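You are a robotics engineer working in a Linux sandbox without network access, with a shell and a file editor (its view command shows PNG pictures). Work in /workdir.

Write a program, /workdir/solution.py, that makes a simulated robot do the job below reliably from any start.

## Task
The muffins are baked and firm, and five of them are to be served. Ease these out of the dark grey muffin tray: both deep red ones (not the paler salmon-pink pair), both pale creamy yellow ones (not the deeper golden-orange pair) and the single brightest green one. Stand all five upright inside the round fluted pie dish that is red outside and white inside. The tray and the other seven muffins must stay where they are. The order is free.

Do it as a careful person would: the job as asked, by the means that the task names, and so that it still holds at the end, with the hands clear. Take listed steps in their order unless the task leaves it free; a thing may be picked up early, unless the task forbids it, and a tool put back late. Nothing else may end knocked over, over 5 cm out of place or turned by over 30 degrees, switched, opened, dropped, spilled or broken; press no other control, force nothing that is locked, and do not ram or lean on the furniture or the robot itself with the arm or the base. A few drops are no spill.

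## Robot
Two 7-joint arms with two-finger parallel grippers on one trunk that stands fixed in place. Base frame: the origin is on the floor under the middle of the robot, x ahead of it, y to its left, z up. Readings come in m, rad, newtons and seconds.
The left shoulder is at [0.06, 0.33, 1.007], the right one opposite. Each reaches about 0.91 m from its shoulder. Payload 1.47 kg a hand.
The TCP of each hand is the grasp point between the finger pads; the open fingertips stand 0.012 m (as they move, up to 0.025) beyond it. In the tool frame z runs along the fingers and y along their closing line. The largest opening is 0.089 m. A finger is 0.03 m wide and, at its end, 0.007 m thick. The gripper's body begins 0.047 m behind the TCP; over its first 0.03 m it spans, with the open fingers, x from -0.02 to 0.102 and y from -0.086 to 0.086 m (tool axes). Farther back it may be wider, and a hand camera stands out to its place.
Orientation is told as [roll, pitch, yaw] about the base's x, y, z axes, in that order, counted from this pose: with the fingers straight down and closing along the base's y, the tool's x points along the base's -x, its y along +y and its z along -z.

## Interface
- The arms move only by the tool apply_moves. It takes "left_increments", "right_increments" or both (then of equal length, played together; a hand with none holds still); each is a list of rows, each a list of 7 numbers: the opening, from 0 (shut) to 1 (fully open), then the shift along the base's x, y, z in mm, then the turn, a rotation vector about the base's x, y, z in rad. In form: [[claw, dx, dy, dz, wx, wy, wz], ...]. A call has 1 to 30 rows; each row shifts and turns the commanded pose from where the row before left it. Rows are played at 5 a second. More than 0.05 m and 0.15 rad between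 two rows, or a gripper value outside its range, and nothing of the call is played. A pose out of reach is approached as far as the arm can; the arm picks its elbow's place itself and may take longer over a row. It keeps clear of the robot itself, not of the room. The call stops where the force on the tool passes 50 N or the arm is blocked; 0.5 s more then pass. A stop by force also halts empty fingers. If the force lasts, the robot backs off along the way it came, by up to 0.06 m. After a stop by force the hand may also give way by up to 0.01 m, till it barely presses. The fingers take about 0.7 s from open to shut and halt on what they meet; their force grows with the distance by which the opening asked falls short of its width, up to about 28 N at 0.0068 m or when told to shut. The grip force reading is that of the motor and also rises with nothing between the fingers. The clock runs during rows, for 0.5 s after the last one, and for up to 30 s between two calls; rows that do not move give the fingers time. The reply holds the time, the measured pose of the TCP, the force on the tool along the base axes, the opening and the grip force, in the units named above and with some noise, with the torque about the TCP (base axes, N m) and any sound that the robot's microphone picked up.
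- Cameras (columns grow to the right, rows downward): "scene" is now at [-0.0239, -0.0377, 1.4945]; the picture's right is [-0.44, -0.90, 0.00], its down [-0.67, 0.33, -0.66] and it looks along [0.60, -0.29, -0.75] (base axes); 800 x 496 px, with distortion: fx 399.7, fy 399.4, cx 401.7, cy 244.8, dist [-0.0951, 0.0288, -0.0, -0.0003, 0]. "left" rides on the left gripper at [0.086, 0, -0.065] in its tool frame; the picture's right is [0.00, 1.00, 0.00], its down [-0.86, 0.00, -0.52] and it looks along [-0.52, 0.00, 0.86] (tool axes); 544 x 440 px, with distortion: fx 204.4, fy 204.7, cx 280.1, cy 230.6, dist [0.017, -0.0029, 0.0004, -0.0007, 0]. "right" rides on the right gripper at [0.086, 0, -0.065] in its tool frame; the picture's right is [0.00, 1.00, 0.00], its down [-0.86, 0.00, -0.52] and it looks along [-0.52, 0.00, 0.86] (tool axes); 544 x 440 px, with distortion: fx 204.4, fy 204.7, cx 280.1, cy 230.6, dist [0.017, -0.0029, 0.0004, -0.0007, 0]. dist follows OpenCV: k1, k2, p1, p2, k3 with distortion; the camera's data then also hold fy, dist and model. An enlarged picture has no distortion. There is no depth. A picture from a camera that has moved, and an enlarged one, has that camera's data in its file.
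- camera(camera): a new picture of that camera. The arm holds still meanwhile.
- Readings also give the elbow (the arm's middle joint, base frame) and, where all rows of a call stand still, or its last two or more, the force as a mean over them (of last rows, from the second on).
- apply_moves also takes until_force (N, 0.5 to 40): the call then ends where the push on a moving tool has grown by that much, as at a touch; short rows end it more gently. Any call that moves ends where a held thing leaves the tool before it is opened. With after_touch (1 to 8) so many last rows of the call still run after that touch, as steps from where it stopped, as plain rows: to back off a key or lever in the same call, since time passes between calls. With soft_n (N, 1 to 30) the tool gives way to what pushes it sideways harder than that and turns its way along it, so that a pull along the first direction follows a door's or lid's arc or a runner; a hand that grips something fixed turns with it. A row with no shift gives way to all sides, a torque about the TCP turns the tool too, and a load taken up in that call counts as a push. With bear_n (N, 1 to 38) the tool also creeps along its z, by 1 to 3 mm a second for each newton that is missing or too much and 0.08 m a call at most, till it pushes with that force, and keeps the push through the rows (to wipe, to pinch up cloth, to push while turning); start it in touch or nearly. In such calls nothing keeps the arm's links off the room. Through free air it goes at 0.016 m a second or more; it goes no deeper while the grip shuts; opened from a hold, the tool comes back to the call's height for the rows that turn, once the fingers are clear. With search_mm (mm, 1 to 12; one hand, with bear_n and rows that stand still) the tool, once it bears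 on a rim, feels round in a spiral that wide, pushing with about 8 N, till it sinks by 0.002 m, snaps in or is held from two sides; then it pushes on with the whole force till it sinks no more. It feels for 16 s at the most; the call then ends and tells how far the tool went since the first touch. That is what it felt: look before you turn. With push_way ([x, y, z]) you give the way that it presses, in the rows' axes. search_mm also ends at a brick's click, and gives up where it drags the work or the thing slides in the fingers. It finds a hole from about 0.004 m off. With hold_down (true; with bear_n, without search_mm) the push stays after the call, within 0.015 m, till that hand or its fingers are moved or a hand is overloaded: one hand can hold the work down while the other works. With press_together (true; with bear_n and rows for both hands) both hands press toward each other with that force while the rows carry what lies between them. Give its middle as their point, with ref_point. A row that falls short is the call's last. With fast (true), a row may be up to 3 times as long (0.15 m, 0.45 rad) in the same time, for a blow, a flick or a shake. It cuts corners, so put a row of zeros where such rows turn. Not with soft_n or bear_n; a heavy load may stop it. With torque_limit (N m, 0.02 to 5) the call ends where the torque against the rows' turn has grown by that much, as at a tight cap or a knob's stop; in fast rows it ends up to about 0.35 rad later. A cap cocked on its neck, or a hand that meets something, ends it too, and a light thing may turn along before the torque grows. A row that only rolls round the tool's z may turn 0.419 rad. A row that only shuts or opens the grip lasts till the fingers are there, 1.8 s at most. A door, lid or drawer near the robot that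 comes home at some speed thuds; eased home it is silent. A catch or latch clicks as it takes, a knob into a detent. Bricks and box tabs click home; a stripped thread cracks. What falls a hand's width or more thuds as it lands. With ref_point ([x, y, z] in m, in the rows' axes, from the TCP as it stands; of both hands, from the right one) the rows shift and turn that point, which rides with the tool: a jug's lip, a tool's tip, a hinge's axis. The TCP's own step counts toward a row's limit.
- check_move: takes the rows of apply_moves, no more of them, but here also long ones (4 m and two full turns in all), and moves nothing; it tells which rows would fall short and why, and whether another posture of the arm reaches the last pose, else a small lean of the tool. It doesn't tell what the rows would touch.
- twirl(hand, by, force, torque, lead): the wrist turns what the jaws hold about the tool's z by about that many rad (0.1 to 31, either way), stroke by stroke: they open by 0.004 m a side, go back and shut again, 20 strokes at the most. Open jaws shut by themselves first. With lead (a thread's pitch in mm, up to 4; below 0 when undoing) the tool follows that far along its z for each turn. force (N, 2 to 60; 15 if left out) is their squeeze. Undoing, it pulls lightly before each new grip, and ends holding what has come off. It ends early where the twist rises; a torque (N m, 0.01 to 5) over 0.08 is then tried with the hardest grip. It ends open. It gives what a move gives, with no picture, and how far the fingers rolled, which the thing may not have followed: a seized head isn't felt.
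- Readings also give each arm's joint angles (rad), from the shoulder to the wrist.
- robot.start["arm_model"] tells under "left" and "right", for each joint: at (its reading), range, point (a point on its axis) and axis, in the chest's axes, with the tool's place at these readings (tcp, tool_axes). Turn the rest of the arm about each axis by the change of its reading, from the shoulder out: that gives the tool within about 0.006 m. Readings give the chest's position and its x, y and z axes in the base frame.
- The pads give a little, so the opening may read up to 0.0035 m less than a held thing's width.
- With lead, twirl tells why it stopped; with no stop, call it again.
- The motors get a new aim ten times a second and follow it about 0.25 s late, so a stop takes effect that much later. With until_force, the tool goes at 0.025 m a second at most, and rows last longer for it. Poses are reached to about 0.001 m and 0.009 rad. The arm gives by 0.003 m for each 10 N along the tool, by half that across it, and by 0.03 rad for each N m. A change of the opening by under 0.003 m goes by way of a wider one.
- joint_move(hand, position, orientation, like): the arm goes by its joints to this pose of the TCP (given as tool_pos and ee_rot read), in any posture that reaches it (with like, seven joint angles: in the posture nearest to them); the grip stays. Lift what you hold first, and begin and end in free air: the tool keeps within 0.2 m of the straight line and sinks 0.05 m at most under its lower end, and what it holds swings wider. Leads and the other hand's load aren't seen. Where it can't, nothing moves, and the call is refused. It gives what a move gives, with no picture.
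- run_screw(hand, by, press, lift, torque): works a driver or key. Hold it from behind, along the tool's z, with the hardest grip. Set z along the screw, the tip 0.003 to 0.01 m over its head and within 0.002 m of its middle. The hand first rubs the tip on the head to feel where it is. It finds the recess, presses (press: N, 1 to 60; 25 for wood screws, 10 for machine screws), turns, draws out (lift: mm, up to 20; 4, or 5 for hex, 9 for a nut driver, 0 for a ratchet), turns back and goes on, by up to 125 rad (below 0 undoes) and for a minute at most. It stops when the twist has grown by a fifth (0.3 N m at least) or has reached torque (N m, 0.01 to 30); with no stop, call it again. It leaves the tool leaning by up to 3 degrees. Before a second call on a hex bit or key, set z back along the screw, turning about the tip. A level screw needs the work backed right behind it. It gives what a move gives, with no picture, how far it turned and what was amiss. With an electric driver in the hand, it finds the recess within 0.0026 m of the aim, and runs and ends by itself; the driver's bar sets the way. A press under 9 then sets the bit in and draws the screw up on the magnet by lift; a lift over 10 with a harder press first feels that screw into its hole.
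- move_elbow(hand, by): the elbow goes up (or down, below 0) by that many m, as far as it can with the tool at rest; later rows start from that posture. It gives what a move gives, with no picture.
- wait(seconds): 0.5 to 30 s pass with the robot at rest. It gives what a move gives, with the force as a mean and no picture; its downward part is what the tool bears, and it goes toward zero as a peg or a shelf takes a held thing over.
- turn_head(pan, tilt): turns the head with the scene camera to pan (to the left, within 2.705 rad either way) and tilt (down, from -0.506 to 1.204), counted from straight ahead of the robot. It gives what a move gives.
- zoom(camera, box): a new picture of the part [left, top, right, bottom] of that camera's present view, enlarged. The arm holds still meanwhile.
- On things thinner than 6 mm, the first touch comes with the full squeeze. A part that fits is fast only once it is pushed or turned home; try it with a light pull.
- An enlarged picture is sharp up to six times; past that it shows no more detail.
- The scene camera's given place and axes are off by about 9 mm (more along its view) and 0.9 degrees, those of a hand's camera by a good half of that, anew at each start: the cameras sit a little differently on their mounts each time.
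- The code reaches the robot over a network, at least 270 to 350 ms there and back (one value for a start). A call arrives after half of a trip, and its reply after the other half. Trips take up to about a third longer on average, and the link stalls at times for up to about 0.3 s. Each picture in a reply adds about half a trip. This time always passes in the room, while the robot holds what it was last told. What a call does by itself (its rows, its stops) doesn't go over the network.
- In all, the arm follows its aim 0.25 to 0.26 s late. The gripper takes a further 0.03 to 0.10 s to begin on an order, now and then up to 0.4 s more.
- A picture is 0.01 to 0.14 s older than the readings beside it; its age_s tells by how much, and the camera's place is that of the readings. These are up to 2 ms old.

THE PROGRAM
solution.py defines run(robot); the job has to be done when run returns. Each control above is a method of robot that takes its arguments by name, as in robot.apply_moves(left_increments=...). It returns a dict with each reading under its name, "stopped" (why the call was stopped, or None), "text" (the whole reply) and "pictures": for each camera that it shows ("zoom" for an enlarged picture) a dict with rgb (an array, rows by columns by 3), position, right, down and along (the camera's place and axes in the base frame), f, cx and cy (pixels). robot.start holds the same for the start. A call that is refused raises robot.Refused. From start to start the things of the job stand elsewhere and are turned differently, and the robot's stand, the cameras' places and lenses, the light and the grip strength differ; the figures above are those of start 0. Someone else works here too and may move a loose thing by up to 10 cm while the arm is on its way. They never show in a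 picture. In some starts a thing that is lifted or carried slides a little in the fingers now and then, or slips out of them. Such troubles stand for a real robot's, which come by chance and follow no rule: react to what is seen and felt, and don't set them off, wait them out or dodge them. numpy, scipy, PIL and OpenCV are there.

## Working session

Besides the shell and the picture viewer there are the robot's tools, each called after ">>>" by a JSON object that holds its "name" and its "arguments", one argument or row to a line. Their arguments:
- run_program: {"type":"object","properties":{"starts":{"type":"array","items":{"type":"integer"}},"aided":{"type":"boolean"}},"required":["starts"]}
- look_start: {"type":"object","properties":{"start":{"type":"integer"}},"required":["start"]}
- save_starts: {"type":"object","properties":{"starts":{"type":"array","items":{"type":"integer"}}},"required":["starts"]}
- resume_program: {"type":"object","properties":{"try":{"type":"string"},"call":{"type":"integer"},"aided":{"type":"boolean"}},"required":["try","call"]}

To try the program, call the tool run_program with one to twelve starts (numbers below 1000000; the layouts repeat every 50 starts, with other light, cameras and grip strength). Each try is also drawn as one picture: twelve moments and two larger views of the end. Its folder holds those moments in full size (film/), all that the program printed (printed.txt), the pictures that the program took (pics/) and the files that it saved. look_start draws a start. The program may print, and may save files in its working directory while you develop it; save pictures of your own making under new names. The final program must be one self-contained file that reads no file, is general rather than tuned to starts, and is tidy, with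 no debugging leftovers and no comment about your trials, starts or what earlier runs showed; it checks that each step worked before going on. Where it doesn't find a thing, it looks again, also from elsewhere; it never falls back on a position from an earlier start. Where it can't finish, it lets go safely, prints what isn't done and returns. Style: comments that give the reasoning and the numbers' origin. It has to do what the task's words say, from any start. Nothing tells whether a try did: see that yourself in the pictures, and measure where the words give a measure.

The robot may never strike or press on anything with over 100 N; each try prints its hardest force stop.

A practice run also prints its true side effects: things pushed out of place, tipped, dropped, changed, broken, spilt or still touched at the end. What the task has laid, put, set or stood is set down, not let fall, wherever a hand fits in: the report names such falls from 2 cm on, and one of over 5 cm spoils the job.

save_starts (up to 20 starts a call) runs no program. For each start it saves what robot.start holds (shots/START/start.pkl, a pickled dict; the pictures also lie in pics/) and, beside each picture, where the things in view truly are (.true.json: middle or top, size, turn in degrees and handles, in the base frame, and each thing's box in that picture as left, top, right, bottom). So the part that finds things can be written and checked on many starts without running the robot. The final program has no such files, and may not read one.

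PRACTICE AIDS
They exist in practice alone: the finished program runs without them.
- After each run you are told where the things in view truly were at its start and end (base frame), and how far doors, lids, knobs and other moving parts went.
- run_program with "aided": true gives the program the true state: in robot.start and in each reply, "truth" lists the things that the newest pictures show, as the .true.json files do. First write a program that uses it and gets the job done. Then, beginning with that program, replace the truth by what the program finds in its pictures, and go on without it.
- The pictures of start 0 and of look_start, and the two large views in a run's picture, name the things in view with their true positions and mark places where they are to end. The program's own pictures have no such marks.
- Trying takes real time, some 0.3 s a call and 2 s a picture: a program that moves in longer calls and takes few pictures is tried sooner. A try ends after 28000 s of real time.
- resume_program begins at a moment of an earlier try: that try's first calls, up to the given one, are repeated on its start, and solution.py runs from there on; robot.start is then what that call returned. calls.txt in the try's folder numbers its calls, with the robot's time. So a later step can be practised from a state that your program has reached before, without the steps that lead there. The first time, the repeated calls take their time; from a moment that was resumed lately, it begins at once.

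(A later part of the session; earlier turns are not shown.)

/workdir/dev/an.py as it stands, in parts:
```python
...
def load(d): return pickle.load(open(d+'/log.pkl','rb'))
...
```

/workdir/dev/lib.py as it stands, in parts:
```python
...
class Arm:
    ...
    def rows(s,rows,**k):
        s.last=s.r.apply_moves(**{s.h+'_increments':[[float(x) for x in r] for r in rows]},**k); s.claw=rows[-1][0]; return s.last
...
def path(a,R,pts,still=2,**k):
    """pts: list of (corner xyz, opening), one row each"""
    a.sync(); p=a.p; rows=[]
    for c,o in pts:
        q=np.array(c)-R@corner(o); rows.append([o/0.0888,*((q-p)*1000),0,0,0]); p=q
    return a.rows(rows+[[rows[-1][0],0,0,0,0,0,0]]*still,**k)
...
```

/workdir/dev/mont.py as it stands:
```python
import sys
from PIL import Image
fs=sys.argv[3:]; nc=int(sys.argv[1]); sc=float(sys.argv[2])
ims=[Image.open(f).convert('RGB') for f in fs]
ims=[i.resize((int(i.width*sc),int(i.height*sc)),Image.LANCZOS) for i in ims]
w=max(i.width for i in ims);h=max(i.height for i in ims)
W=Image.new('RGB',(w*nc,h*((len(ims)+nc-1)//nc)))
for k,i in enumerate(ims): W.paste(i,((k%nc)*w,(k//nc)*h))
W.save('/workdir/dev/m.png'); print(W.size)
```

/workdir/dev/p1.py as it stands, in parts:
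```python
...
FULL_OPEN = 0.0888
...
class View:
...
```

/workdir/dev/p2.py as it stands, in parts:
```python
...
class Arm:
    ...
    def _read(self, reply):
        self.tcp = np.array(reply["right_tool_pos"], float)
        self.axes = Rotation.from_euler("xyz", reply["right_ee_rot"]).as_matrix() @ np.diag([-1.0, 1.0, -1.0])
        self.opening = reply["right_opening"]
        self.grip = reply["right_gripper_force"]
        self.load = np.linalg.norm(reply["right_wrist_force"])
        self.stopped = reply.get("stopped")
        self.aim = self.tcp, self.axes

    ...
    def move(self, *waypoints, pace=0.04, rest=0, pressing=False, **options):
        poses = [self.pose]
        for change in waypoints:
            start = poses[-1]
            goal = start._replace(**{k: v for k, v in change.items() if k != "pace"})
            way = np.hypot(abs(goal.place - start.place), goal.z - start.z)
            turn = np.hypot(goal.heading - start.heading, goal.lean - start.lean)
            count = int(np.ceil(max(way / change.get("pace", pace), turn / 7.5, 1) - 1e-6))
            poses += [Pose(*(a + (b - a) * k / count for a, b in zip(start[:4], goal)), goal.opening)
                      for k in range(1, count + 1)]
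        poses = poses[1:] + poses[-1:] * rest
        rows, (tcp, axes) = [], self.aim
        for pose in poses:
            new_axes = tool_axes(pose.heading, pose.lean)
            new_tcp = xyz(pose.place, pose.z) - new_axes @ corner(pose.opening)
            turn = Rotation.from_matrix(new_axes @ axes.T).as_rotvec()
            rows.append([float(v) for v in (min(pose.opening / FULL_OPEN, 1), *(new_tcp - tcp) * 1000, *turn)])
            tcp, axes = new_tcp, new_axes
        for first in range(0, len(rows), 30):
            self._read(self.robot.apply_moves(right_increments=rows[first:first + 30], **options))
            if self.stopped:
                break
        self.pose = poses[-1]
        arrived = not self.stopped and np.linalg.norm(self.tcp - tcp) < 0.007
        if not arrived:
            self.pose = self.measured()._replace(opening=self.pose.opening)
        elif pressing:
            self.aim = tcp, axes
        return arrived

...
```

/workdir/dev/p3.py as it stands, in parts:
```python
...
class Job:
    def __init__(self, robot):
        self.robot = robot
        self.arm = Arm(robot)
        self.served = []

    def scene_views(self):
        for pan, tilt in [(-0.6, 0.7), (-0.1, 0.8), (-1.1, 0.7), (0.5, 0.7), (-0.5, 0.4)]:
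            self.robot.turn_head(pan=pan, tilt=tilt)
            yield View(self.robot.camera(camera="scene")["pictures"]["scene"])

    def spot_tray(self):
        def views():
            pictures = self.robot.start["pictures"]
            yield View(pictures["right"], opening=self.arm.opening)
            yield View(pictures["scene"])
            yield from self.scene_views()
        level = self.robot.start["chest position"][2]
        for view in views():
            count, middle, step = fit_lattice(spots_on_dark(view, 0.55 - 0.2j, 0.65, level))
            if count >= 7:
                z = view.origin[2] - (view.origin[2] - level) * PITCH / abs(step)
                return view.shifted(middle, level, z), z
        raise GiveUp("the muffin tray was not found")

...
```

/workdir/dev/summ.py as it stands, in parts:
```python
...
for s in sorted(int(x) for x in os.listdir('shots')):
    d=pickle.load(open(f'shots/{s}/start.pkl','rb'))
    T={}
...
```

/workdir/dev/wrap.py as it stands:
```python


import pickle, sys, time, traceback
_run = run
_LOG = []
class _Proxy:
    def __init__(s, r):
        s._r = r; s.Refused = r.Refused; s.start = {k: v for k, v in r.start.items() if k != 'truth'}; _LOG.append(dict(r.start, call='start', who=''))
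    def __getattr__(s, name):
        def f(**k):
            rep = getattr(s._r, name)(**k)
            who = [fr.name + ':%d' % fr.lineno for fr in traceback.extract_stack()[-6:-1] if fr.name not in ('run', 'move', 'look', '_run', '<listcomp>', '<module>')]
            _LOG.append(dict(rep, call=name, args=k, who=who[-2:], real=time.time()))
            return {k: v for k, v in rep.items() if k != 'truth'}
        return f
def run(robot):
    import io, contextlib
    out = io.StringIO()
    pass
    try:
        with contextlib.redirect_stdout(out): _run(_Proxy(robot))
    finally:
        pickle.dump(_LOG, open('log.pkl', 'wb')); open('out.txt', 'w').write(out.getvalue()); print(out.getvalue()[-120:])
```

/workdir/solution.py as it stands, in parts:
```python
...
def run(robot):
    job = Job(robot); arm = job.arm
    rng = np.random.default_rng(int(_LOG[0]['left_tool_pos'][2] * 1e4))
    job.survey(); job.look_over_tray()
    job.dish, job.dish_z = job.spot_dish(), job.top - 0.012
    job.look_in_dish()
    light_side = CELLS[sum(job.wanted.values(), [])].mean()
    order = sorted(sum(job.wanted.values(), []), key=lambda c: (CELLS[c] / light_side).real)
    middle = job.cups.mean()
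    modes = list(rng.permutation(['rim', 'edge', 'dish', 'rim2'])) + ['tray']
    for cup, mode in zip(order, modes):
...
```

```bash
cd /workdir && ls runs/016_start20/pics/*scene.png && python dev/mont.py 3 0.5 runs/016_start20/pics/*scene.png && python - <<'E'
import sys,glob; sys.path.insert(0,'dev')
from an import *
for dr in sorted(glob.glob('runs/016_*')):
    L=load(dr); o=open(dr+'/out.txt').read()
    print(dr, o.count('stand'), o.count('failed'), [l.split()[1] for l in o.split('\n') if l.startswith('drop')])
    done=set()
    for d in L:
        if isinstance(d.get('tag'),tuple):
            _,name,c=d['tag']; t=min([t for t in d['truth'] if t['name']==name],key=lambda t:np.linalg.norm(np.array(t['centre'])-c))
            if tuple(c) in done: continue
            done.add(tuple(c)); C=np.array(t['corners']); n=np.cross(C[2]-C[0],C[3]-C[1]); n/=np.linalg.norm(n)
            if n@(C.mean(0)-t['centre'])<0: n=-n
            print('   ',name[:3],t['centre'],'tilt %.0f az %.0f'%(np.degrees(np.arccos(n[2])),np.degrees(np.arctan2(n[1],n[0]))))
E
```

```text
runs/016_start20/pics/000_scene.png
runs/016_start20/pics/015_scene.png
runs/016_start20/pics/017_scene.png
runs/016_start20/pics/019_scene.png
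runs/016_start20/pics/021_scene.png
runs/016_start20/pics/023_scene.png
(1200, 496)
runs/016_start20 0 0 []
runs/016_start24 5 0 ['edge', 'rim', 'dish', 'rim2', 'tray']
    bri [0.544, -0.57, 0.965] tilt 0 az 0
    yel [0.492, -0.496, 0.965] tilt 0 az 0
    yel [0.546, -0.52, 0.974] tilt 15 az 102
    red [0.536, -0.624, 0.965] tilt 1 az -101
    red [0.528, -0.263, 0.996] tilt 21 az -128
runs/016_start25 5 0 ['rim', 'edge', 'dish', 'rim2', 'tray']
    bri [0.517, -0.609, 0.958] tilt 176 az 52
    yel [0.542, -0.52, 0.958] tilt 177 az 82
    yel [0.557, -0.817, 0.974] tilt 170 az -19
    red [0.503, -0.837, 0.965] tilt 0 az 0
    red [0.561, -0.402, 1.008] tilt 1 az 18
runs/016_start26 5 0 ['rim', 'dish', 'rim2', 'edge', 'tray']
    bri [0.609, -0.514, 0.958] tilt 178 az 157
    yel [0.52, -0.723, 0.965] tilt 1 az -173
    yel [0.533, -0.545, 0.963] tilt 23 az 70
    red [0.513, -0.777, 0.975] tilt 10 az -102
    red [0.582, -0.284, 1.0] tilt 6 az 48
runs/016_start29 5 0 ['rim2', 'edge', 'dish', 'rim', 'tray']
    bri [0.493, -0.618, 0.972] tilt 4 az 74
    yel [0.503, -0.427, 0.967] tilt 178 az -23
    yel [0.543, -0.56, 0.966] tilt 177 az 65
    red [0.496, -0.524, 0.965] tilt 0 az 0
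    red [0.511, -0.272, 0.996] tilt 160 az -154
runs/016_start38 5 0 ['edge', 'dish', 'rim2', 'rim', 'tray']
    bri [0.528, -0.26, 0.965] tilt 168 az 70
    yel [0.464, -0.432, 0.965] tilt 0 az 0
    yel [0.542, -0.317, 0.967] tilt 167 az -69
    red [0.491, -0.386, 0.97] tilt 18 az 32
    red [0.522, -0.13, 0.996] tilt 10 az 121
```

View /workdir/dev/m.png

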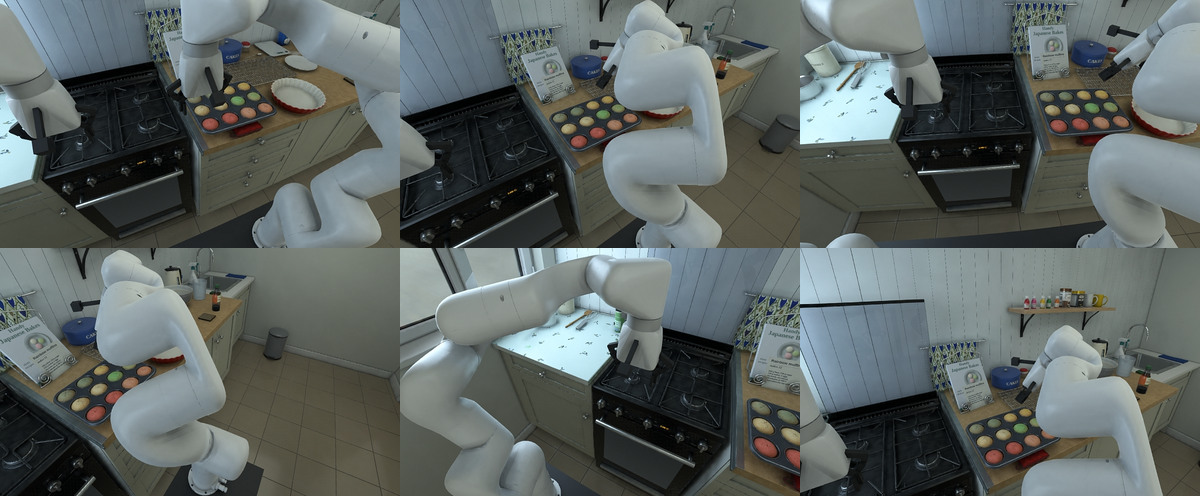

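```bash
cd /workdir && python - <<'E'
import sys,glob; sys.path.insert(0,'dev')
from an import *
import cv2
tiles=[]
for s in (25,29,38):
    L=load('runs/016_start%d'%s)
    S=[d for d in L if d.get('tag')=='search']; D=[d for d in L if d.get('tag')=='dish']
    tiles.append(np.hstack([d['pictures']['right']['rgb'][60:380,70:490] for d in (S[0],S[1],D[0])]))
cv2.imwrite('dev/m.png',np.vstack(tiles)[...,::-1])
E
```

```text
(no output)
```

View /workdir/dev/m.png

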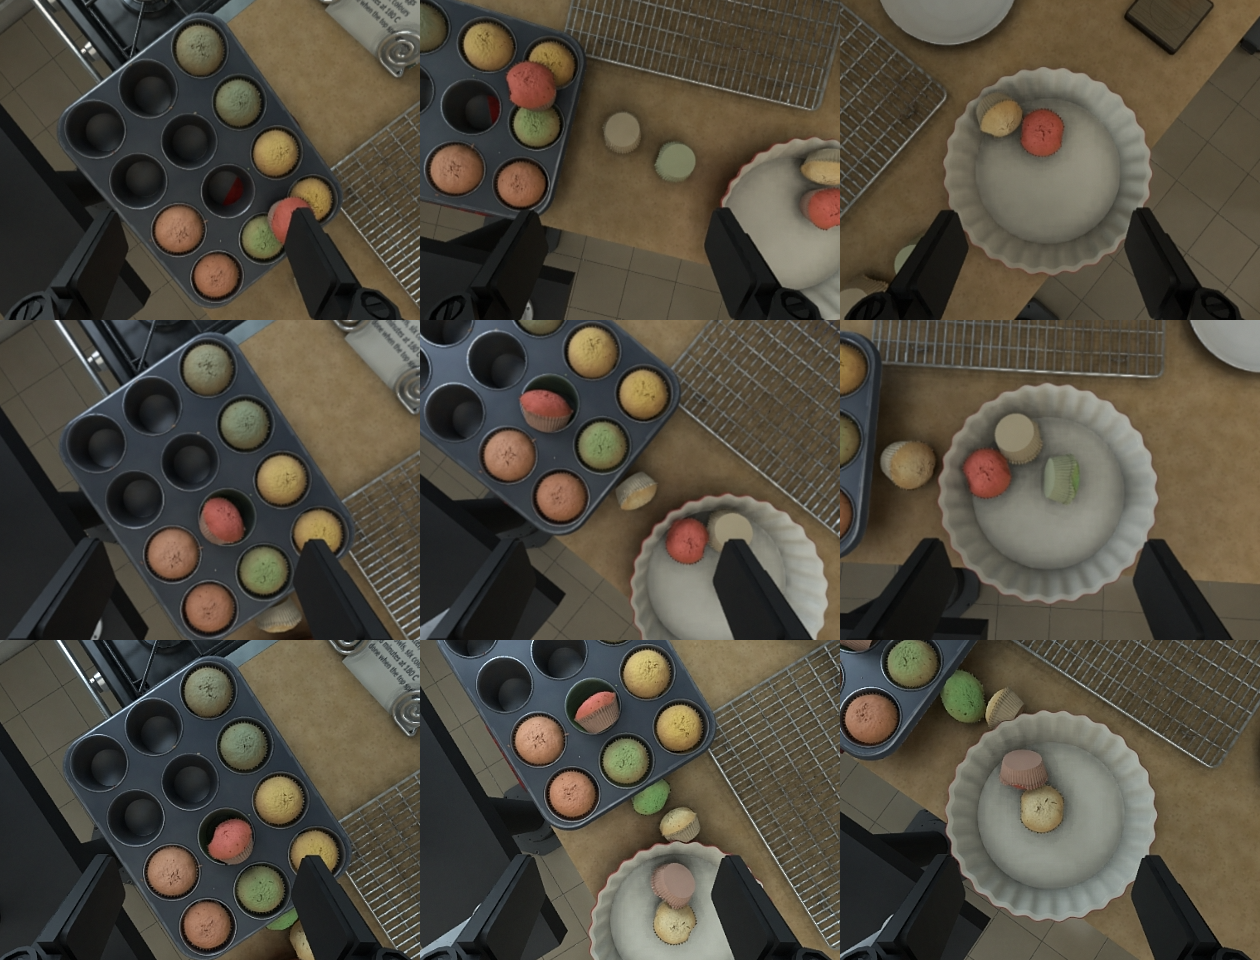

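```bash
cd /workdir && python - <<'E'
import pickle,glob,numpy as np
P=np.array([[*d['left_tool_pos'],*d['right_tool_pos']] for d in (pickle.load(open(f'shots/{s}/start.pkl','rb')) for s in range(40))])
print(P.min(0),P.max(0))
s=open('dev/p3.py').read()
a=s.index('    def scene_views'); b=s.index('    def spot_tray')
s=s[:a]+'''    def scene_views(self):
        if not self.served:
            yield View(self.robot.start["pictures"]["scene"])
        for pose in (self.arm.pose, self.home, self.home._replace(place=self.home.place - 0.25j, z=self.home.z + 0.08)):
            self.arm.move(dict(pose._asdict(), opening=self.arm.pose.opening))
            for pan, tilt in [(-0.6, 0.7), (-1.1, 0.7), (0.0, 0.8), (0.6, 0.7)]:
                self.robot.turn_head(pan=pan, tilt=tilt)
                yield View(self.robot.camera(camera="scene")["pictures"]["scene"])

'''+s[b:]
s=s.replace('''            yield View(pictures["scene"])
''','')
s=s.replace('''        self.served = []

''','''        self.served = []
        self.home = self.arm.pose

''',1)
open('dev/p3.py','w').write(s)
s=open('dev/p2.py').read()
s=s.replace('''            rows.append([float(v) for v in (min(pose.opening / FULL_OPEN, 1), *(new_tcp - tcp) * 1000, *turn)])
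''','''            parts = int(max(np.linalg.norm(new_tcp - tcp) / 0.049, np.linalg.norm(turn) / 0.149)) + 1
            rows += [[min(pose.opening / FULL_OPEN, 1), *(np.append((new_tcp - tcp) * 1000, turn) / parts).tolist()]] * parts
''')
open('dev/p2.py','w').write(s)
E
cat dev/p1.py dev/p2.py dev/p3.py dev/wrap.py > solution.py && python -c "import ast;ast.parse(open('solution.py').read())"
```

```text
[ 0.317   0.1116  1.1659  0.311  -0.1903  1.1643] [ 0.4379  0.4567  1.2701  0.3892 -0.0075  1.2586]
```

>>> {"name": "run_program", "arguments": {
  "starts": [20,128,2,217,318,423,530,631,732,837]
}}

```text
start 20: the program ran to its end; ended at 200 s after 87 calls; force stops 0; side effects: none; picture: runs/017_start20/film.png
truly, at the start (base frame, m): bright green muffin middle [0.519, -0.422, 0.989]; pie dish top [0.48, -0.733, 0.947], turned 86.0 degrees; yellow muffin middle [0.519, -0.338, 0.989]; yellow muffin middle [0.519, -0.255, 0.989]; red muffin middle [0.436, -0.338, 0.989]; red muffin middle [0.436, -0.254, 0.988]; pink muffin middle [0.436, -0.422, 0.989]; olive green muffin middle [0.603, -0.255, 0.989]; muffin tin middle [0.519, -0.38, 0.982], turned -90.0 degrees; oven glove middle [0.519, -0.379, 0.954], turned 0.0 degrees; olive green muffin middle [0.603, -0.338, 0.989]; cooker oven dial middle [0.477, 0.1, 0.825], turned to 0.0 degrees (shut 0.0, open 260.0); cooker back left knob middle [0.477, 0.235, 0.825], turned to 0.0 degrees (shut 0.0, open 160.0); cooker front right knob middle [0.477, -0.125, 0.825], turned to 0.0 degrees (shut 0.0, open 160.0); pink muffin middle [0.435, -0.504, 0.987]; small burner cap middle [0.643, 0.243, 0.901], turned -90.0 degrees
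truly, at the end (base frame, m): bright green muffin middle [0.532, -0.765, 0.965]; pie dish top [0.48, -0.733, 0.947], turned 86.0 degrees; yellow muffin middle [0.527, -0.689, 0.965]; yellow muffin middle [0.454, -0.673, 0.965]; red muffin middle [0.466, -0.79, 0.965]; red muffin middle [0.416, -0.733, 0.965]; pie dish middle [0.48, -0.733, 0.962], turned 86.0 degrees; pink muffin middle [0.435, -0.504, 0.987]; pale green muffin middle [0.519, -0.505, 0.988]; orange muffin middle [0.602, -0.506, 0.989]; pink muffin middle [0.435, -0.421, 0.989]; orange muffin middle [0.602, -0.422, 0.989]; cooker oven dial middle [0.477, 0.1, 0.825], turned to 0.0 degrees (shut 0.0, open 260.0); muffin tin middle [0.519, -0.38, 0.982], turned -90.0 degrees; oven glove middle [0.519, -0.379, 0.954], turned 0.0 degrees; cooker back left knob middle [0.477, 0.235, 0.825], turned to 0.0 degrees (shut 0.0, open 160.0)
truly, parts that move: cooker oven dial turns from 0 (shut) to 260 (open) degrees: 0 at the start, 0 to 0 on the way, 0 at the end; cooker back left knob turns from 0 (shut) to 160 (open) degrees: 0 at the start, 0 to 0 on the way, 0 at the end; cooker front right knob turns from 0 (shut) to 160 (open) degrees: 0 at the start, 0 to 0 on the way, 0 at the end; top drawer slides from 0 (shut) to 615 (open) mm: 0 at the start, 0 to 0 on the way, 0 at the end; cooker back right knob turns from 0 (shut) to 160 (open) degrees: 0 at the start, 0 to 0 on the way, 0 at the end
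71 [('y', 0.031, 0.854), ('r', 0.031, 0.812), ('r', 0.031, 0.812), ('y', 0.031, 0.854), ('g', 0.031, 0.792)]
missing {}

start 128: the program ran to its end; ended at 202 s after 87 calls; force stops 0; side effects: none; picture: runs/017_start128/film.png
truly, at the start (base frame, m): bright green muffin middle [0.519, -0.422, 0.989]; pie dish top [0.478, -0.851, 0.947], turned -85.0 degrees; yellow muffin middle [0.519, -0.338, 0.989]; yellow muffin middle [0.519, -0.255, 0.989]; red muffin middle [0.436, -0.338, 0.989]; red muffin middle [0.436, -0.254, 0.988]; olive green muffin middle [0.603, -0.254, 0.989]; pink muffin middle [0.436, -0.422, 0.989]; muffin tin middle [0.519, -0.38, 0.982], turned -90.0 degrees; olive green muffin middle [0.603, -0.338, 0.989]; oven glove middle [0.519, -0.378, 0.954], turned 0.0 degrees; cooker oven dial middle [0.477, 0.1, 0.825], turned to 0.0 degrees (shut 0.0, open 260.0); cooker front right knob middle [0.477, -0.125, 0.825], turned to 0.0 degrees (shut 0.0, open 160.0); cooker back left knob middle [0.477, 0.235, 0.825], turned to 0.0 degrees (shut 0.0, open 160.0); pink muffin middle [0.435, -0.504, 0.987]; cooker back right knob middle [0.477, -0.035, 0.825], turned to 0.0 degrees (shut 0.0, open 160.0)
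truly, at the end (base frame, m): bright green muffin middle [0.517, -0.901, 0.965]; pie dish top [0.478, -0.851, 0.947], turned -85.0 degrees; yellow muffin middle [0.537, -0.827, 0.965]; yellow muffin middle [0.473, -0.79, 0.966]; red muffin middle [0.444, -0.906, 0.965]; red muffin middle [0.418, -0.835, 0.965]; pie dish middle [0.478, -0.851, 0.962], turned -85.0 degrees; pink muffin middle [0.433, -0.503, 0.987]; pale green muffin middle [0.518, -0.505, 0.988]; orange muffin middle [0.602, -0.507, 0.988]; cooling rack middle [0.77, -0.7, 0.949], turned -90.0 degrees; cooker oven dial middle [0.477, 0.1, 0.825], turned to 0.0 degrees (shut 0.0, open 260.0); cooker back left knob middle [0.477, 0.235, 0.825], turned to 0.0 degrees (shut 0.0, open 160.0); side plate middle [0.75, -1.025, 0.95], turned -90.0 degrees; small burner cap middle [0.643, 0.243, 0.901], turned -90.0 degrees; pink muffin middle [0.435, -0.421, 0.989]
truly, parts that move: cooker oven dial turns from 0 (shut) to 260 (open) degrees: 0 at the start, 0 to 0 on the way, 0 at the end; cooker front right knob turns from 0 (shut) to 160 (open) degrees: 0 at the start, 0 to 0 on the way, 0 at the end; cooker back left knob turns from 0 (shut) to 160 (open) degrees: 0 at the start, 0 to 0 on the way, 0 at the end; cooker back right knob turns from 0 (shut) to 160 (open) degrees: 0 at the start, 0 to 0 on the way, 0 at the end; top drawer slides from 0 (shut) to 615 (open) mm: 0 at the start, 0 to 0 on the way, 0 at the end; cooker front left knob turns from 0 (shut) to 160 (open) degrees: 0 at the start, 0 to 0 on the way, 0 at the end
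877 [('y', 0.031, 0.833), ('r', 0.031, 0.833), ('r', 0.03, 0.833), ('y', 0.031, 0.792), ('g', 0.031, 0.812)]
missing {}

start 2: the program ran to its end; ended at 192 s after 87 calls; force stops 0; side effects: none; picture: runs/017_start2/film.png
truly, at the start (base frame, m): bright green muffin middle [0.519, -0.272, 0.989]; pie dish top [0.463, -0.586, 0.947], turned -178.0 degrees; yellow muffin middle [0.519, -0.188, 0.989]; yellow muffin middle [0.519, -0.105, 0.989]; red muffin middle [0.436, -0.188, 0.989]; red muffin middle [0.436, -0.104, 0.988]; pink muffin middle [0.436, -0.272, 0.989]; muffin tin middle [0.519, -0.23, 0.982], turned -90.0 degrees; olive green muffin middle [0.603, -0.104, 0.989]; oven glove middle [0.519, -0.228, 0.954], turned 0.0 degrees; olive green muffin middle [0.603, -0.188, 0.989]; pink muffin middle [0.435, -0.354, 0.987]; cooker front right knob middle [0.477, 0.025, 0.825], turned to 0.0 degrees (shut 0.0, open 160.0); cooker oven dial middle [0.477, 0.25, 0.825], turned to 0.0 degrees (shut 0.0, open 260.0); cooker back right knob middle [0.477, 0.115, 0.825], turned to 0.0 degrees (shut 0.0, open 160.0); orange muffin middle [0.603, -0.272, 0.989]
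truly, at the end (base frame, m): bright green muffin middle [0.521, -0.574, 0.965]; pie dish top [0.463, -0.586, 0.947], turned -178.0 degrees; yellow muffin middle [0.469, -0.521, 0.965]; yellow muffin middle [0.406, -0.558, 0.966]; red muffin middle [0.49, -0.64, 0.965]; red muffin middle [0.416, -0.629, 0.965]; pie dish middle [0.463, -0.586, 0.962], turned -178.0 degrees; pink muffin middle [0.435, -0.354, 0.987]; pale green muffin middle [0.519, -0.354, 0.988]; orange muffin middle [0.603, -0.354, 0.989]; pink muffin middle [0.435, -0.272, 0.989]; cooker oven dial middle [0.477, 0.25, 0.825], turned to 0.0 degrees (shut 0.0, open 260.0); orange muffin middle [0.602, -0.27, 0.989]; cooker back right knob middle [0.477, 0.115, 0.825], turned to 0.0 degrees (shut 0.0, open 160.0); cooling rack middle [0.77, -0.55, 0.949], turned -90.0 degrees; oven glove middle [0.519, -0.228, 0.954], turned 0.0 degrees
truly, parts that move: cooker front right knob turns from 0 (shut) to 160 (open) degrees: 0 at the start, 0 to 0 on the way, 0 at the end; cooker oven dial turns from 0 (shut) to 260 (open) degrees: 0 at the start, 0 to 0 on the way, 0 at the end; cooker back right knob turns from 0 (shut) to 160 (open) degrees: 0 at the start, 0 to 0 on the way, 0 at the end; top drawer slides from 0 (shut) to 615 (open) mm: 0 at the start, 0 to 0 on the way, 0 at the end
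73 [('r', 0.031, 0.812), ('y', 0.031, 0.875), ('y', 0.031, 0.833), ('r', 0.031, 0.792), ('g', 0.031, 0.896)]
missing {}

start 217: the program ran to its end; ended at 204 s after 87 calls; force stops 0; side effects: none; picture: runs/017_start217/film.png
truly, at the start (base frame, m): bright green muffin middle [0.519, -0.272, 0.989]; pie dish top [0.473, -0.66, 0.947], turned 2.0 degrees; yellow muffin middle [0.519, -0.188, 0.989]; yellow muffin middle [0.519, -0.105, 0.989]; red muffin middle [0.436, -0.188, 0.989]; red muffin middle [0.436, -0.104, 0.988]; pink muffin middle [0.436, -0.272, 0.989]; muffin tin middle [0.519, -0.23, 0.982], turned -90.0 degrees; pink muffin middle [0.435, -0.354, 0.987]; oven glove middle [0.519, -0.228, 0.954], turned 0.0 degrees; olive green muffin middle [0.603, -0.104, 0.989]; olive green muffin middle [0.603, -0.188, 0.989]; pale green muffin middle [0.52, -0.355, 0.988]; orange muffin middle [0.603, -0.272, 0.989]
truly, at the end (base frame, m): bright green muffin middle [0.529, -0.673, 0.965]; pie dish top [0.473, -0.66, 0.947], turned 2.0 degrees; yellow muffin middle [0.503, -0.607, 0.965]; yellow muffin middle [0.43, -0.613, 0.966]; red muffin middle [0.478, -0.723, 0.965]; red muffin middle [0.415, -0.683, 0.965]; pie dish middle [0.473, -0.66, 0.962], turned 2.0 degrees; pink muffin middle [0.436, -0.355, 0.987]; pale green muffin middle [0.52, -0.354, 0.988]; orange muffin middle [0.604, -0.353, 0.989]; cooling rack middle [0.77, -0.55, 0.949], turned -90.0 degrees; pink muffin middle [0.435, -0.273, 0.989]; side plate middle [0.75, -0.875, 0.95], turned -90.0 degrees; orange muffin middle [0.602, -0.27, 0.989]; wooden coaster middle [0.48, -1.05, 0.944], turned -90.0 degrees
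truly, parts that move: top drawer slides from 0 (shut) to 615 (open) mm: 0 at the start, 0 to 0 on the way, 0 at the end; cooker front right knob turns from 0 (shut) to 160 (open) degrees: 0 at the start, 0 to 0 on the way, 0 at the end; cooker back right knob turns from 0 (shut) to 160 (open) degrees: 0 at the start, 0 to 0 on the way, 0 at the end
841 [('r', 0.03, 0.875), ('r', 0.031, 0.854), ('y', 0.031, 0.833), ('y', 0.031, 0.812), ('g', 0.031, 0.812)]
missing {}

start 318: the program ran to its end; ended at 216 s after 87 calls; force stops 0; side effects: none; picture: runs/017_start318/film.png
truly, at the start (base frame, m): bright green muffin middle [0.519, -0.272, 0.989]; pie dish top [0.477, -0.789, 0.947], turned 4.0 degrees; yellow muffin middle [0.519, -0.188, 0.989]; yellow muffin middle [0.519, -0.105, 0.989]; red muffin middle [0.436, -0.188, 0.989]; red muffin middle [0.436, -0.104, 0.988]; pink muffin middle [0.436, -0.272, 0.989]; muffin tin middle [0.519, -0.23, 0.982], turned -90.0 degrees; oven glove middle [0.519, -0.229, 0.954], turned 0.0 degrees; pink muffin middle [0.435, -0.354, 0.987]; olive green muffin middle [0.603, -0.105, 0.989]; olive green muffin middle [0.603, -0.188, 0.989]; pale green muffin middle [0.519, -0.355, 0.988]; orange muffin middle [0.603, -0.272, 0.989]; orange muffin middle [0.603, -0.355, 0.989]; cooker front right knob middle [0.477, 0.025, 0.825], turned to 0.0 degrees (shut 0.0, open 160.0)
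truly, at the end (base frame, m): bright green muffin middle [0.518, -0.836, 0.965]; pie dish top [0.477, -0.789, 0.947], turned 4.0 degrees; yellow muffin middle [0.532, -0.762, 0.965]; yellow muffin middle [0.469, -0.726, 0.966]; red muffin middle [0.446, -0.846, 0.965]; red muffin middle [0.417, -0.777, 0.965]; pie dish middle [0.477, -0.789, 0.962], turned 4.0 degrees; wooden coaster middle [0.48, -1.05, 0.944], turned -90.0 degrees; side plate middle [0.75, -0.875, 0.95], turned -90.0 degrees; cooling rack middle [0.77, -0.55, 0.949], turned -90.0 degrees; pink muffin middle [0.435, -0.354, 0.987]; pale green muffin middle [0.519, -0.355, 0.988]
truly, parts that move: cooker front right knob turns from 0 (shut) to 160 (open) degrees: 0 at the start, 0 to 0 on the way, 0 at the end; top drawer slides from 0 (shut) to 615 (open) mm: 0 at the start, 0 to 0 on the way, 0 at the end; kitchen scale tare button slides from 0 (shut) to 2 (open) mm: -0 at the start, -0 to -0 on the way, -0 at the end; cooker back right knob turns from 0 (shut) to 160 (open) degrees: 0 at the start, 0 to 0 on the way, 0 at the end
859 [('r', 0.031, 0.896), ('r', 0.03, 0.833), ('y', 0.031, 0.812), ('y', 0.031, 0.833), ('g', 0.031, 0.812)]
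missing {}

start 423: the program ran to its end; ended at 197 s after 87 calls; force stops 0; side effects: none; picture: runs/017_start423/film.png
truly, at the start (base frame, m): bright green muffin middle [0.519, -0.322, 0.989]; pie dish top [0.484, -0.623, 0.947], turned 95.0 degrees; yellow muffin middle [0.519, -0.238, 0.989]; yellow muffin middle [0.519, -0.155, 0.989]; red muffin middle [0.436, -0.238, 0.989]; red muffin middle [0.436, -0.154, 0.988]; pink muffin middle [0.436, -0.322, 0.989]; muffin tin middle [0.519, -0.28, 0.982], turned -90.0 degrees; olive green muffin middle [0.603, -0.154, 0.989]; oven glove middle [0.519, -0.278, 0.954], turned 0.0 degrees; olive green muffin middle [0.603, -0.238, 0.989]; pink muffin middle [0.435, -0.404, 0.987]; orange muffin middle [0.603, -0.322, 0.989]; cooker front right knob middle [0.477, -0.025, 0.825], turned to 0.0 degrees (shut 0.0, open 160.0); cooker oven dial middle [0.477, 0.2, 0.825], turned to 0.0 degrees (shut 0.0, open 260.0); pale green muffin middle [0.52, -0.405, 0.988]
truly, at the end (base frame, m): bright green muffin middle [0.547, -0.627, 0.965]; pie dish top [0.484, -0.623, 0.947], turned 95.0 degrees; yellow muffin middle [0.507, -0.564, 0.965]; yellow muffin middle [0.436, -0.584, 0.965]; red muffin middle [0.501, -0.681, 0.965]; red muffin middle [0.43, -0.657, 0.965]; pie dish middle [0.484, -0.623, 0.962], turned 95.0 degrees; pink muffin middle [0.436, -0.404, 0.987]; pale green muffin middle [0.52, -0.404, 0.988]; orange muffin middle [0.604, -0.404, 0.989]; pink muffin middle [0.436, -0.322, 0.989]; cooker oven dial middle [0.477, 0.2, 0.825], turned to 0.0 degrees (shut 0.0, open 260.0); orange muffin middle [0.603, -0.32, 0.989]; cooling rack middle [0.77, -0.6, 0.949],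 turned -90.0 degrees; muffin tin middle [0.519, -0.279, 0.982], turned -89.0 degrees; oven glove middle [0.519, -0.278, 0.954], turned 0.0 degrees
truly, parts that move: cooker front right knob turns from 0 (shut) to 160 (open) degrees: 0 at the start, 0 to 0 on the way, 0 at the end; cooker oven dial turns from 0 (shut) to 260 (open) degrees: 0 at the start, 0 to 0 on the way, 0 at the end; top drawer slides from 0 (shut) to 615 (open) mm: 0 at the start, 0 to 0 on the way, 0 at the end; cooker back left knob turns from 0 (shut) to 160 (open) degrees: 0 at the start, 0 to 0 on the way, 0 at the end; cooker back right knob turns from 0 (shut) to 160 (open) degrees: 0 at the start, 0 to 0 on the way, 0 at the end
46 [('r', 0.031, 0.812), ('y', 0.031, 0.812), ('r', 0.031, 0.812), ('g', 0.031, 0.792), ('y', 0.031, 0.833)]
missing {}

start 530: the program ran to its end; ended at 203 s after 87 calls; force stops 0; side effects: none; picture: runs/017_start530/film.png
truly, at the start (base frame, m): bright green muffin middle [0.519, -0.322, 0.989]; pie dish top [0.48, -0.698, 0.947], turned -93.0 degrees; yellow muffin middle [0.519, -0.238, 0.989]; yellow muffin middle [0.519, -0.155, 0.989]; red muffin middle [0.436, -0.238, 0.989]; red muffin middle [0.436, -0.154, 0.988]; pink muffin middle [0.436, -0.322, 0.989]; muffin tin middle [0.519, -0.28, 0.982], turned -90.0 degrees; olive green muffin middle [0.603, -0.154, 0.989]; olive green muffin middle [0.603, -0.238, 0.989]; oven glove middle [0.519, -0.278, 0.954], turned 0.0 degrees; pink muffin middle [0.435, -0.404, 0.987]; orange muffin middle [0.603, -0.322, 0.989]; pale green muffin middle [0.52, -0.405, 0.988]; cooker front right knob middle [0.477, -0.025, 0.825], turned to 0.0 degrees (shut 0.0, open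 160.0); orange muffin middle [0.603, -0.405, 0.989]
truly, at the end (base frame, m): bright green muffin middle [0.534, -0.721, 0.965]; pie dish top [0.48, -0.698, 0.947], turned -93.0 degrees; yellow muffin middle [0.517, -0.648, 0.965]; yellow muffin middle [0.444, -0.643, 0.966]; red muffin middle [0.473, -0.758, 0.965]; red muffin middle [0.416, -0.708, 0.965]; pie dish middle [0.48, -0.698, 0.962], turned -93.0 degrees; pink muffin middle [0.438, -0.405, 0.987]; pale green muffin middle [0.522, -0.403, 0.988]; orange muffin middle [0.606, -0.4, 0.989]; pink muffin middle [0.436, -0.323, 0.989]; cooling rack middle [0.77, -0.6, 0.949], turned -90.0 degrees; orange muffin middle [0.603, -0.317, 0.989]; oven glove middle [0.519, -0.278, 0.954], turned 0.0 degrees; muffin tin middle [0.517, -0.278, 0.982], turned -88.0 degrees; side plate middle [0.75, -0.925, 0.95], turned -90.0 degrees
truly, parts that move: cooker front right knob turns from 0 (shut) to 160 (open) degrees: 0 at the start, 0 to 0 on the way, 0 at the end; top drawer slides from 0 (shut) to 615 (open) mm: 0 at the start, 0 to 0 on the way, 0 at the end; cooker back right knob turns from 0 (shut) to 160 (open) degrees: 0 at the start, 0 to 0 on the way, 0 at the end
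79 [('r', 0.031, 0.812), ('y', 0.031, 0.812), ('r', 0.031, 0.771), ('y', 0.031, 0.792), ('g', 0.031, 0.792)]
missing {}

start 631: the program ran to its end; ended at 198 s after 87 calls; force stops 0; side effects: none; picture: runs/017_start631/film.png
truly, at the start (base frame, m): bright green muffin middle [0.519, -0.372, 0.989]; pie dish top [0.484, -0.719, 0.947], turned 178.0 degrees; yellow muffin middle [0.519, -0.288, 0.989]; yellow muffin middle [0.519, -0.205, 0.989]; red muffin middle [0.436, -0.288, 0.989]; red muffin middle [0.436, -0.204, 0.988]; pink muffin middle [0.436, -0.372, 0.989]; muffin tin middle [0.519, -0.33, 0.982], turned -90.0 degrees; olive green muffin middle [0.603, -0.205, 0.989]; oven glove middle [0.519, -0.329, 0.954], turned 0.0 degrees; olive green muffin middle [0.603, -0.288, 0.989]; pink muffin middle [0.435, -0.454, 0.987]; cooker oven dial middle [0.477, 0.15, 0.825], turned to 0.0 degrees (shut 0.0, open 260.0); orange muffin middle [0.603, -0.372, 0.989]; pale green muffin middle [0.519, -0.455, 0.988]; cooker front right knob middle [0.477, -0.075, 0.825], turned to 0.0 degrees (shut 0.0, open 160.0)
truly, at the end (base frame, m): bright green muffin middle [0.538, -0.75, 0.965]; pie dish top [0.484, -0.719, 0.947], turned 178.0 degrees; yellow muffin middle [0.531, -0.676, 0.965]; yellow muffin middle [0.456, -0.66, 0.966]; red muffin middle [0.471, -0.779, 0.965]; red muffin middle [0.423, -0.725, 0.965]; pie dish middle [0.484, -0.719, 0.962], turned 178.0 degrees; pink muffin middle [0.436, -0.455, 0.987]; pale green muffin middle [0.52, -0.455, 0.988]; orange muffin middle [0.604, -0.455, 0.989]; pink muffin middle [0.436, -0.372, 0.989]; cooker oven dial middle [0.477, 0.15, 0.825], turned to 0.0 degrees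 (shut 0.0, open 260.0); cooling rack middle [0.77, -0.65, 0.949], turned -90.0 degrees; orange muffin middle [0.603, -0.371, 0.989]; cooker back left knob middle [0.477, 0.285, 0.825], turned to 0.0 degrees (shut 0.0, open 160.0); muffin tin middle [0.519, -0.33, 0.982], turned -90.0 degrees
truly, parts that move: cooker oven dial turns from 0 (shut) to 260 (open) degrees: 0 at the start, 0 to 0 on the way, 0 at the end; cooker front right knob turns from 0 (shut) to 160 (open) degrees: 0 at the start, 0 to 0 on the way, 0 at the end; top drawer slides from 0 (shut) to 615 (open) mm: 0 at the start, 0 to 0 on the way, 0 at the end; cooker back left knob turns from 0 (shut) to 160 (open) degrees: 0 at the start, 0 to 0 on the way, 0 at the end; cooker back right knob turns from 0 (shut) to 160 (open) degrees: 0 at the start, 0 to 0 on the way, 0 at the end
858 [('r', 0.031, 0.792), ('r', 0.03, 0.812), ('y', 0.031, 0.812), ('y', 0.031, 0.792), ('g', 0.031, 0.792)]
missing {}

start 732: the program ran to its end; ended at 195 s after 87 calls; force stops 0; side effects: none; picture: runs/017_start732/film.png
truly, at the start (base frame, m): bright green muffin middle [0.519, -0.322, 0.989]; pie dish top [0.481, -0.673, 0.947], turned 84.0 degrees; yellow muffin middle [0.519, -0.238, 0.989]; yellow muffin middle [0.519, -0.155, 0.989]; red muffin middle [0.436, -0.238, 0.989]; red muffin middle [0.436, -0.154, 0.988]; pink muffin middle [0.436, -0.322, 0.989]; muffin tin middle [0.519, -0.28, 0.982], turned -90.0 degrees; oven glove middle [0.519, -0.279, 0.954], turned 0.0 degrees; olive green muffin middle [0.603, -0.155, 0.989]; olive green muffin middle [0.603, -0.238, 0.989]; pink muffin middle [0.435, -0.404, 0.987]; orange muffin middle [0.603, -0.322, 0.989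]; pale green muffin middle [0.519, -0.405, 0.988]; cooker front right knob middle [0.477, -0.025, 0.825], turned to 0.0 degrees (shut 0.0, open 160.0); orange muffin middle [0.603, -0.405, 0.989]
truly, at the end (base frame, m): bright green muffin middle [0.537, -0.695, 0.965]; pie dish top [0.481, -0.673, 0.947], turned 84.0 degrees; yellow muffin middle [0.518, -0.621, 0.965]; yellow muffin middle [0.474, -0.736, 0.965]; red muffin middle [0.516, -0.622, 1.001]; red muffin middle [0.446, -0.619, 0.965]; pie dish middle [0.481, -0.673, 0.962], turned 84.0 degrees; pink muffin middle [0.436, -0.405, 0.987]; pale green muffin middle [0.521, -0.404, 0.988]; orange muffin middle [0.604, -0.402, 0.989]; pink muffin middle [0.435, -0.322, 0.989]; cooling rack middle [0.77, -0.6, 0.949], turned -90.0 degrees; orange muffin middle [0.602, -0.319, 0.989]; oven glove middle [0.519, -0.279, 0.954], turned 0.0 degrees; muffin tin middle [0.517, -0.279, 0.982], turned -89.0 degrees
truly, parts that move: cooker front right knob turns from 0 (shut) to 160 (open) degrees: 0 at the start, 0 to 0 on the way, 0 at the end; top drawer slides from 0 (shut) to 615 (open) mm: 0 at the start, 0 to 0 on the way, 0 at the end; cooker back right knob turns from 0 (shut) to 160 (open) degrees: 0 at the start, 0 to 0 on the way, 0 at the end
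8-0.673j) 0.9884 [('r', 0.036, 0.75), ('g', 0.03, 0.833), ('r', 0.03, 0.771), ('y', 0.03, 0.792)]
missing {'yellow': 1}

start 837: the program ran to its end; ended at 208 s after 87 calls; force stops 0; side effects: none; picture: runs/017_start837/film.png
truly, at the start (base frame, m): bright green muffin middle [0.519, -0.372, 0.989]; pie dish top [0.487, -0.833, 0.947], turned 2.0 degrees; yellow muffin middle [0.519, -0.288, 0.989]; yellow muffin middle [0.519, -0.205, 0.989]; red muffin middle [0.436, -0.288, 0.989]; red muffin middle [0.436, -0.204, 0.988]; pink muffin middle [0.436, -0.372, 0.989]; muffin tin middle [0.519, -0.33, 0.982], turned -90.0 degrees; olive green muffin middle [0.603, -0.205, 0.989]; oven glove middle [0.519, -0.329, 0.954], turned 0.0 degrees; olive green muffin middle [0.603, -0.288, 0.989]; pink muffin middle [0.435, -0.454, 0.987]; orange muffin middle [0.603, -0.372, 0.989]; cooker front right knob middle [0.477, -0.075, 0.825], turned to 0.0 degrees (shut 0.0, open 160.0); pale green muffin middle [0.519, -0.455, 0.988]; cooker back right knob middle [0.477, 0.015, 0.825], turned to 0.0 degrees (shut 0.0, open 160.0)
truly, at the end (base frame, m): bright green muffin middle [0.528, -0.881, 0.965]; pie dish top [0.487, -0.833, 0.947], turned 2.0 degrees; yellow muffin middle [0.543, -0.808, 0.965]; yellow muffin middle [0.481, -0.769, 0.965]; red muffin middle [0.454, -0.888, 0.965]; red muffin middle [0.427, -0.818, 0.965]; pie dish middle [0.487, -0.833, 0.962], turned 2.0 degrees; pink muffin middle [0.436, -0.454, 0.987]; pale green muffin middle [0.52, -0.454, 0.988]; cooling rack middle [0.77, -0.65, 0.949], turned -90.0 degrees; side plate middle [0.75, -0.975, 0.95], turned -90.0 degrees; orange muffin middle [0.603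, -0.454, 0.989]; wooden coaster middle [0.48, -1.15, 0.944], turned -90.0 degrees; cooker oven dial middle [0.477, 0.15, 0.825], turned to 0.0 degrees (shut 0.0, open 260.0); cooker back right knob middle [0.477, 0.015, 0.825], turned to 0.0 degrees (shut 0.0, open 160.0); large burner cap middle [0.64, 0.007, 0.901], turned -90.0 degrees
truly, parts that move: cooker front right knob turns from 0 (shut) to 160 (open) degrees: 0 at the start, 0 to 0 on the way, 0 at the end; cooker back right knob turns from 0 (shut) to 160 (open) degrees: 0 at the start, 0 to 0 on the way, 0 at the end; top drawer slides from 0 (shut) to 615 (open) mm: 0 at the start, 0 to 0 on the way, 0 at the end; cooker oven dial turns from 0 (shut) to 260 (open) degrees: 0 at the start, 0 to 0 on the way, 0 at the end; kitchen scale tare button slides from 0 (shut) to 2 (open) mm: -0 at the start, -0 to -0 on the way, -0 at the end
873 [('r', 0.031, 0.833), ('r', 0.031, 0.833), ('y', 0.032, 0.812), ('y', 0.032, 0.75), ('g', 0.031, 0.812)]
missing {}
```

```bash
cd /workdir && cut -c1-150 runs/017_start732/out.txt; python - <<'E'
import sys,glob; sys.path.insert(0,'dev')
from an import *
import cv2
L=load('runs/017_start732')
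P=[d['pictures']['right']['rgb'][100:360,140:420] for d in L if d['call']=='camera' and any('look_in_dish' in w for w in d['who'])]
cv2.imwrite('dev/m.png',np.hstack(P[2:6])[...,::-1])
E
```

```text
dish (0.48-0.673j) 0.9882 []
   stand [0.0032 0.0304 0.7083 0.7083]
   touch 0.0077
dish (0.48-0.673j) 0.9882 [('g', 0.03, 0.792)]
   stand [0.0037 0.0305 0.6875 0.7083]
   touch 0.0044
dish (0.48-0.673j) 0.9881 [('g', 0.03, 0.792)]
   stand [0.0038 0.0306 0.6667 0.6875]
   touch 0.0412
dish (0.48-0.673j) 0.9884 [('r', 0.036, 0.75), ('g', 0.03, 0.812)]
   stand [0.0023 0.0307 0.6875 0.7083]
   touch 0.0056
dish (0.48-0.673j) 0.9881 [('r', 0.036, 0.771), ('g', 0.03, 0.792), ('y', 0.03, 0.833)]
   stand [0.0008 0.0304 0.6875 0.7083]
   touch 0.0068
dish (0.48-0.673j) 0.9884 [('r', 0.036, 0.75), ('g', 0.03, 0.833), ('r', 0.03, 0.771), ('y', 0.03, 0.792)]
missing {'yellow': 1}
```

View /workdir/dev/m.png

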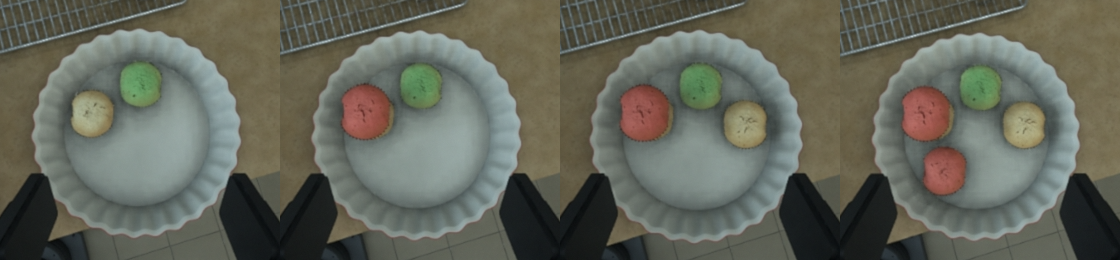

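```bash
cd /workdir && python - <<'E'
import sys,glob; sys.path.insert(0,'dev')
from an import *
import cv2
rows=[]
for grp in (('013_start5','013_start6','013_start19'),('017_start423','017_start530','017_start732')):
    r=[]
    for s in grp:
        L=load('runs/'+s)
        P=[d['pictures']['right']['rgb'][145:315,195:365] for d in L if d['call']=='camera' and any('look_in_dish' in w for w in d['who'])]
        r.append(cv2.resize(P[-1],None,fx=2.4,fy=2.4,interpolation=cv2.INTER_CUBIC))
    rows.append(np.hstack(r))
cv2.imwrite('dev/m.png',np.vstack(rows)[...,::-1])
E
```

```text
(no output)
```

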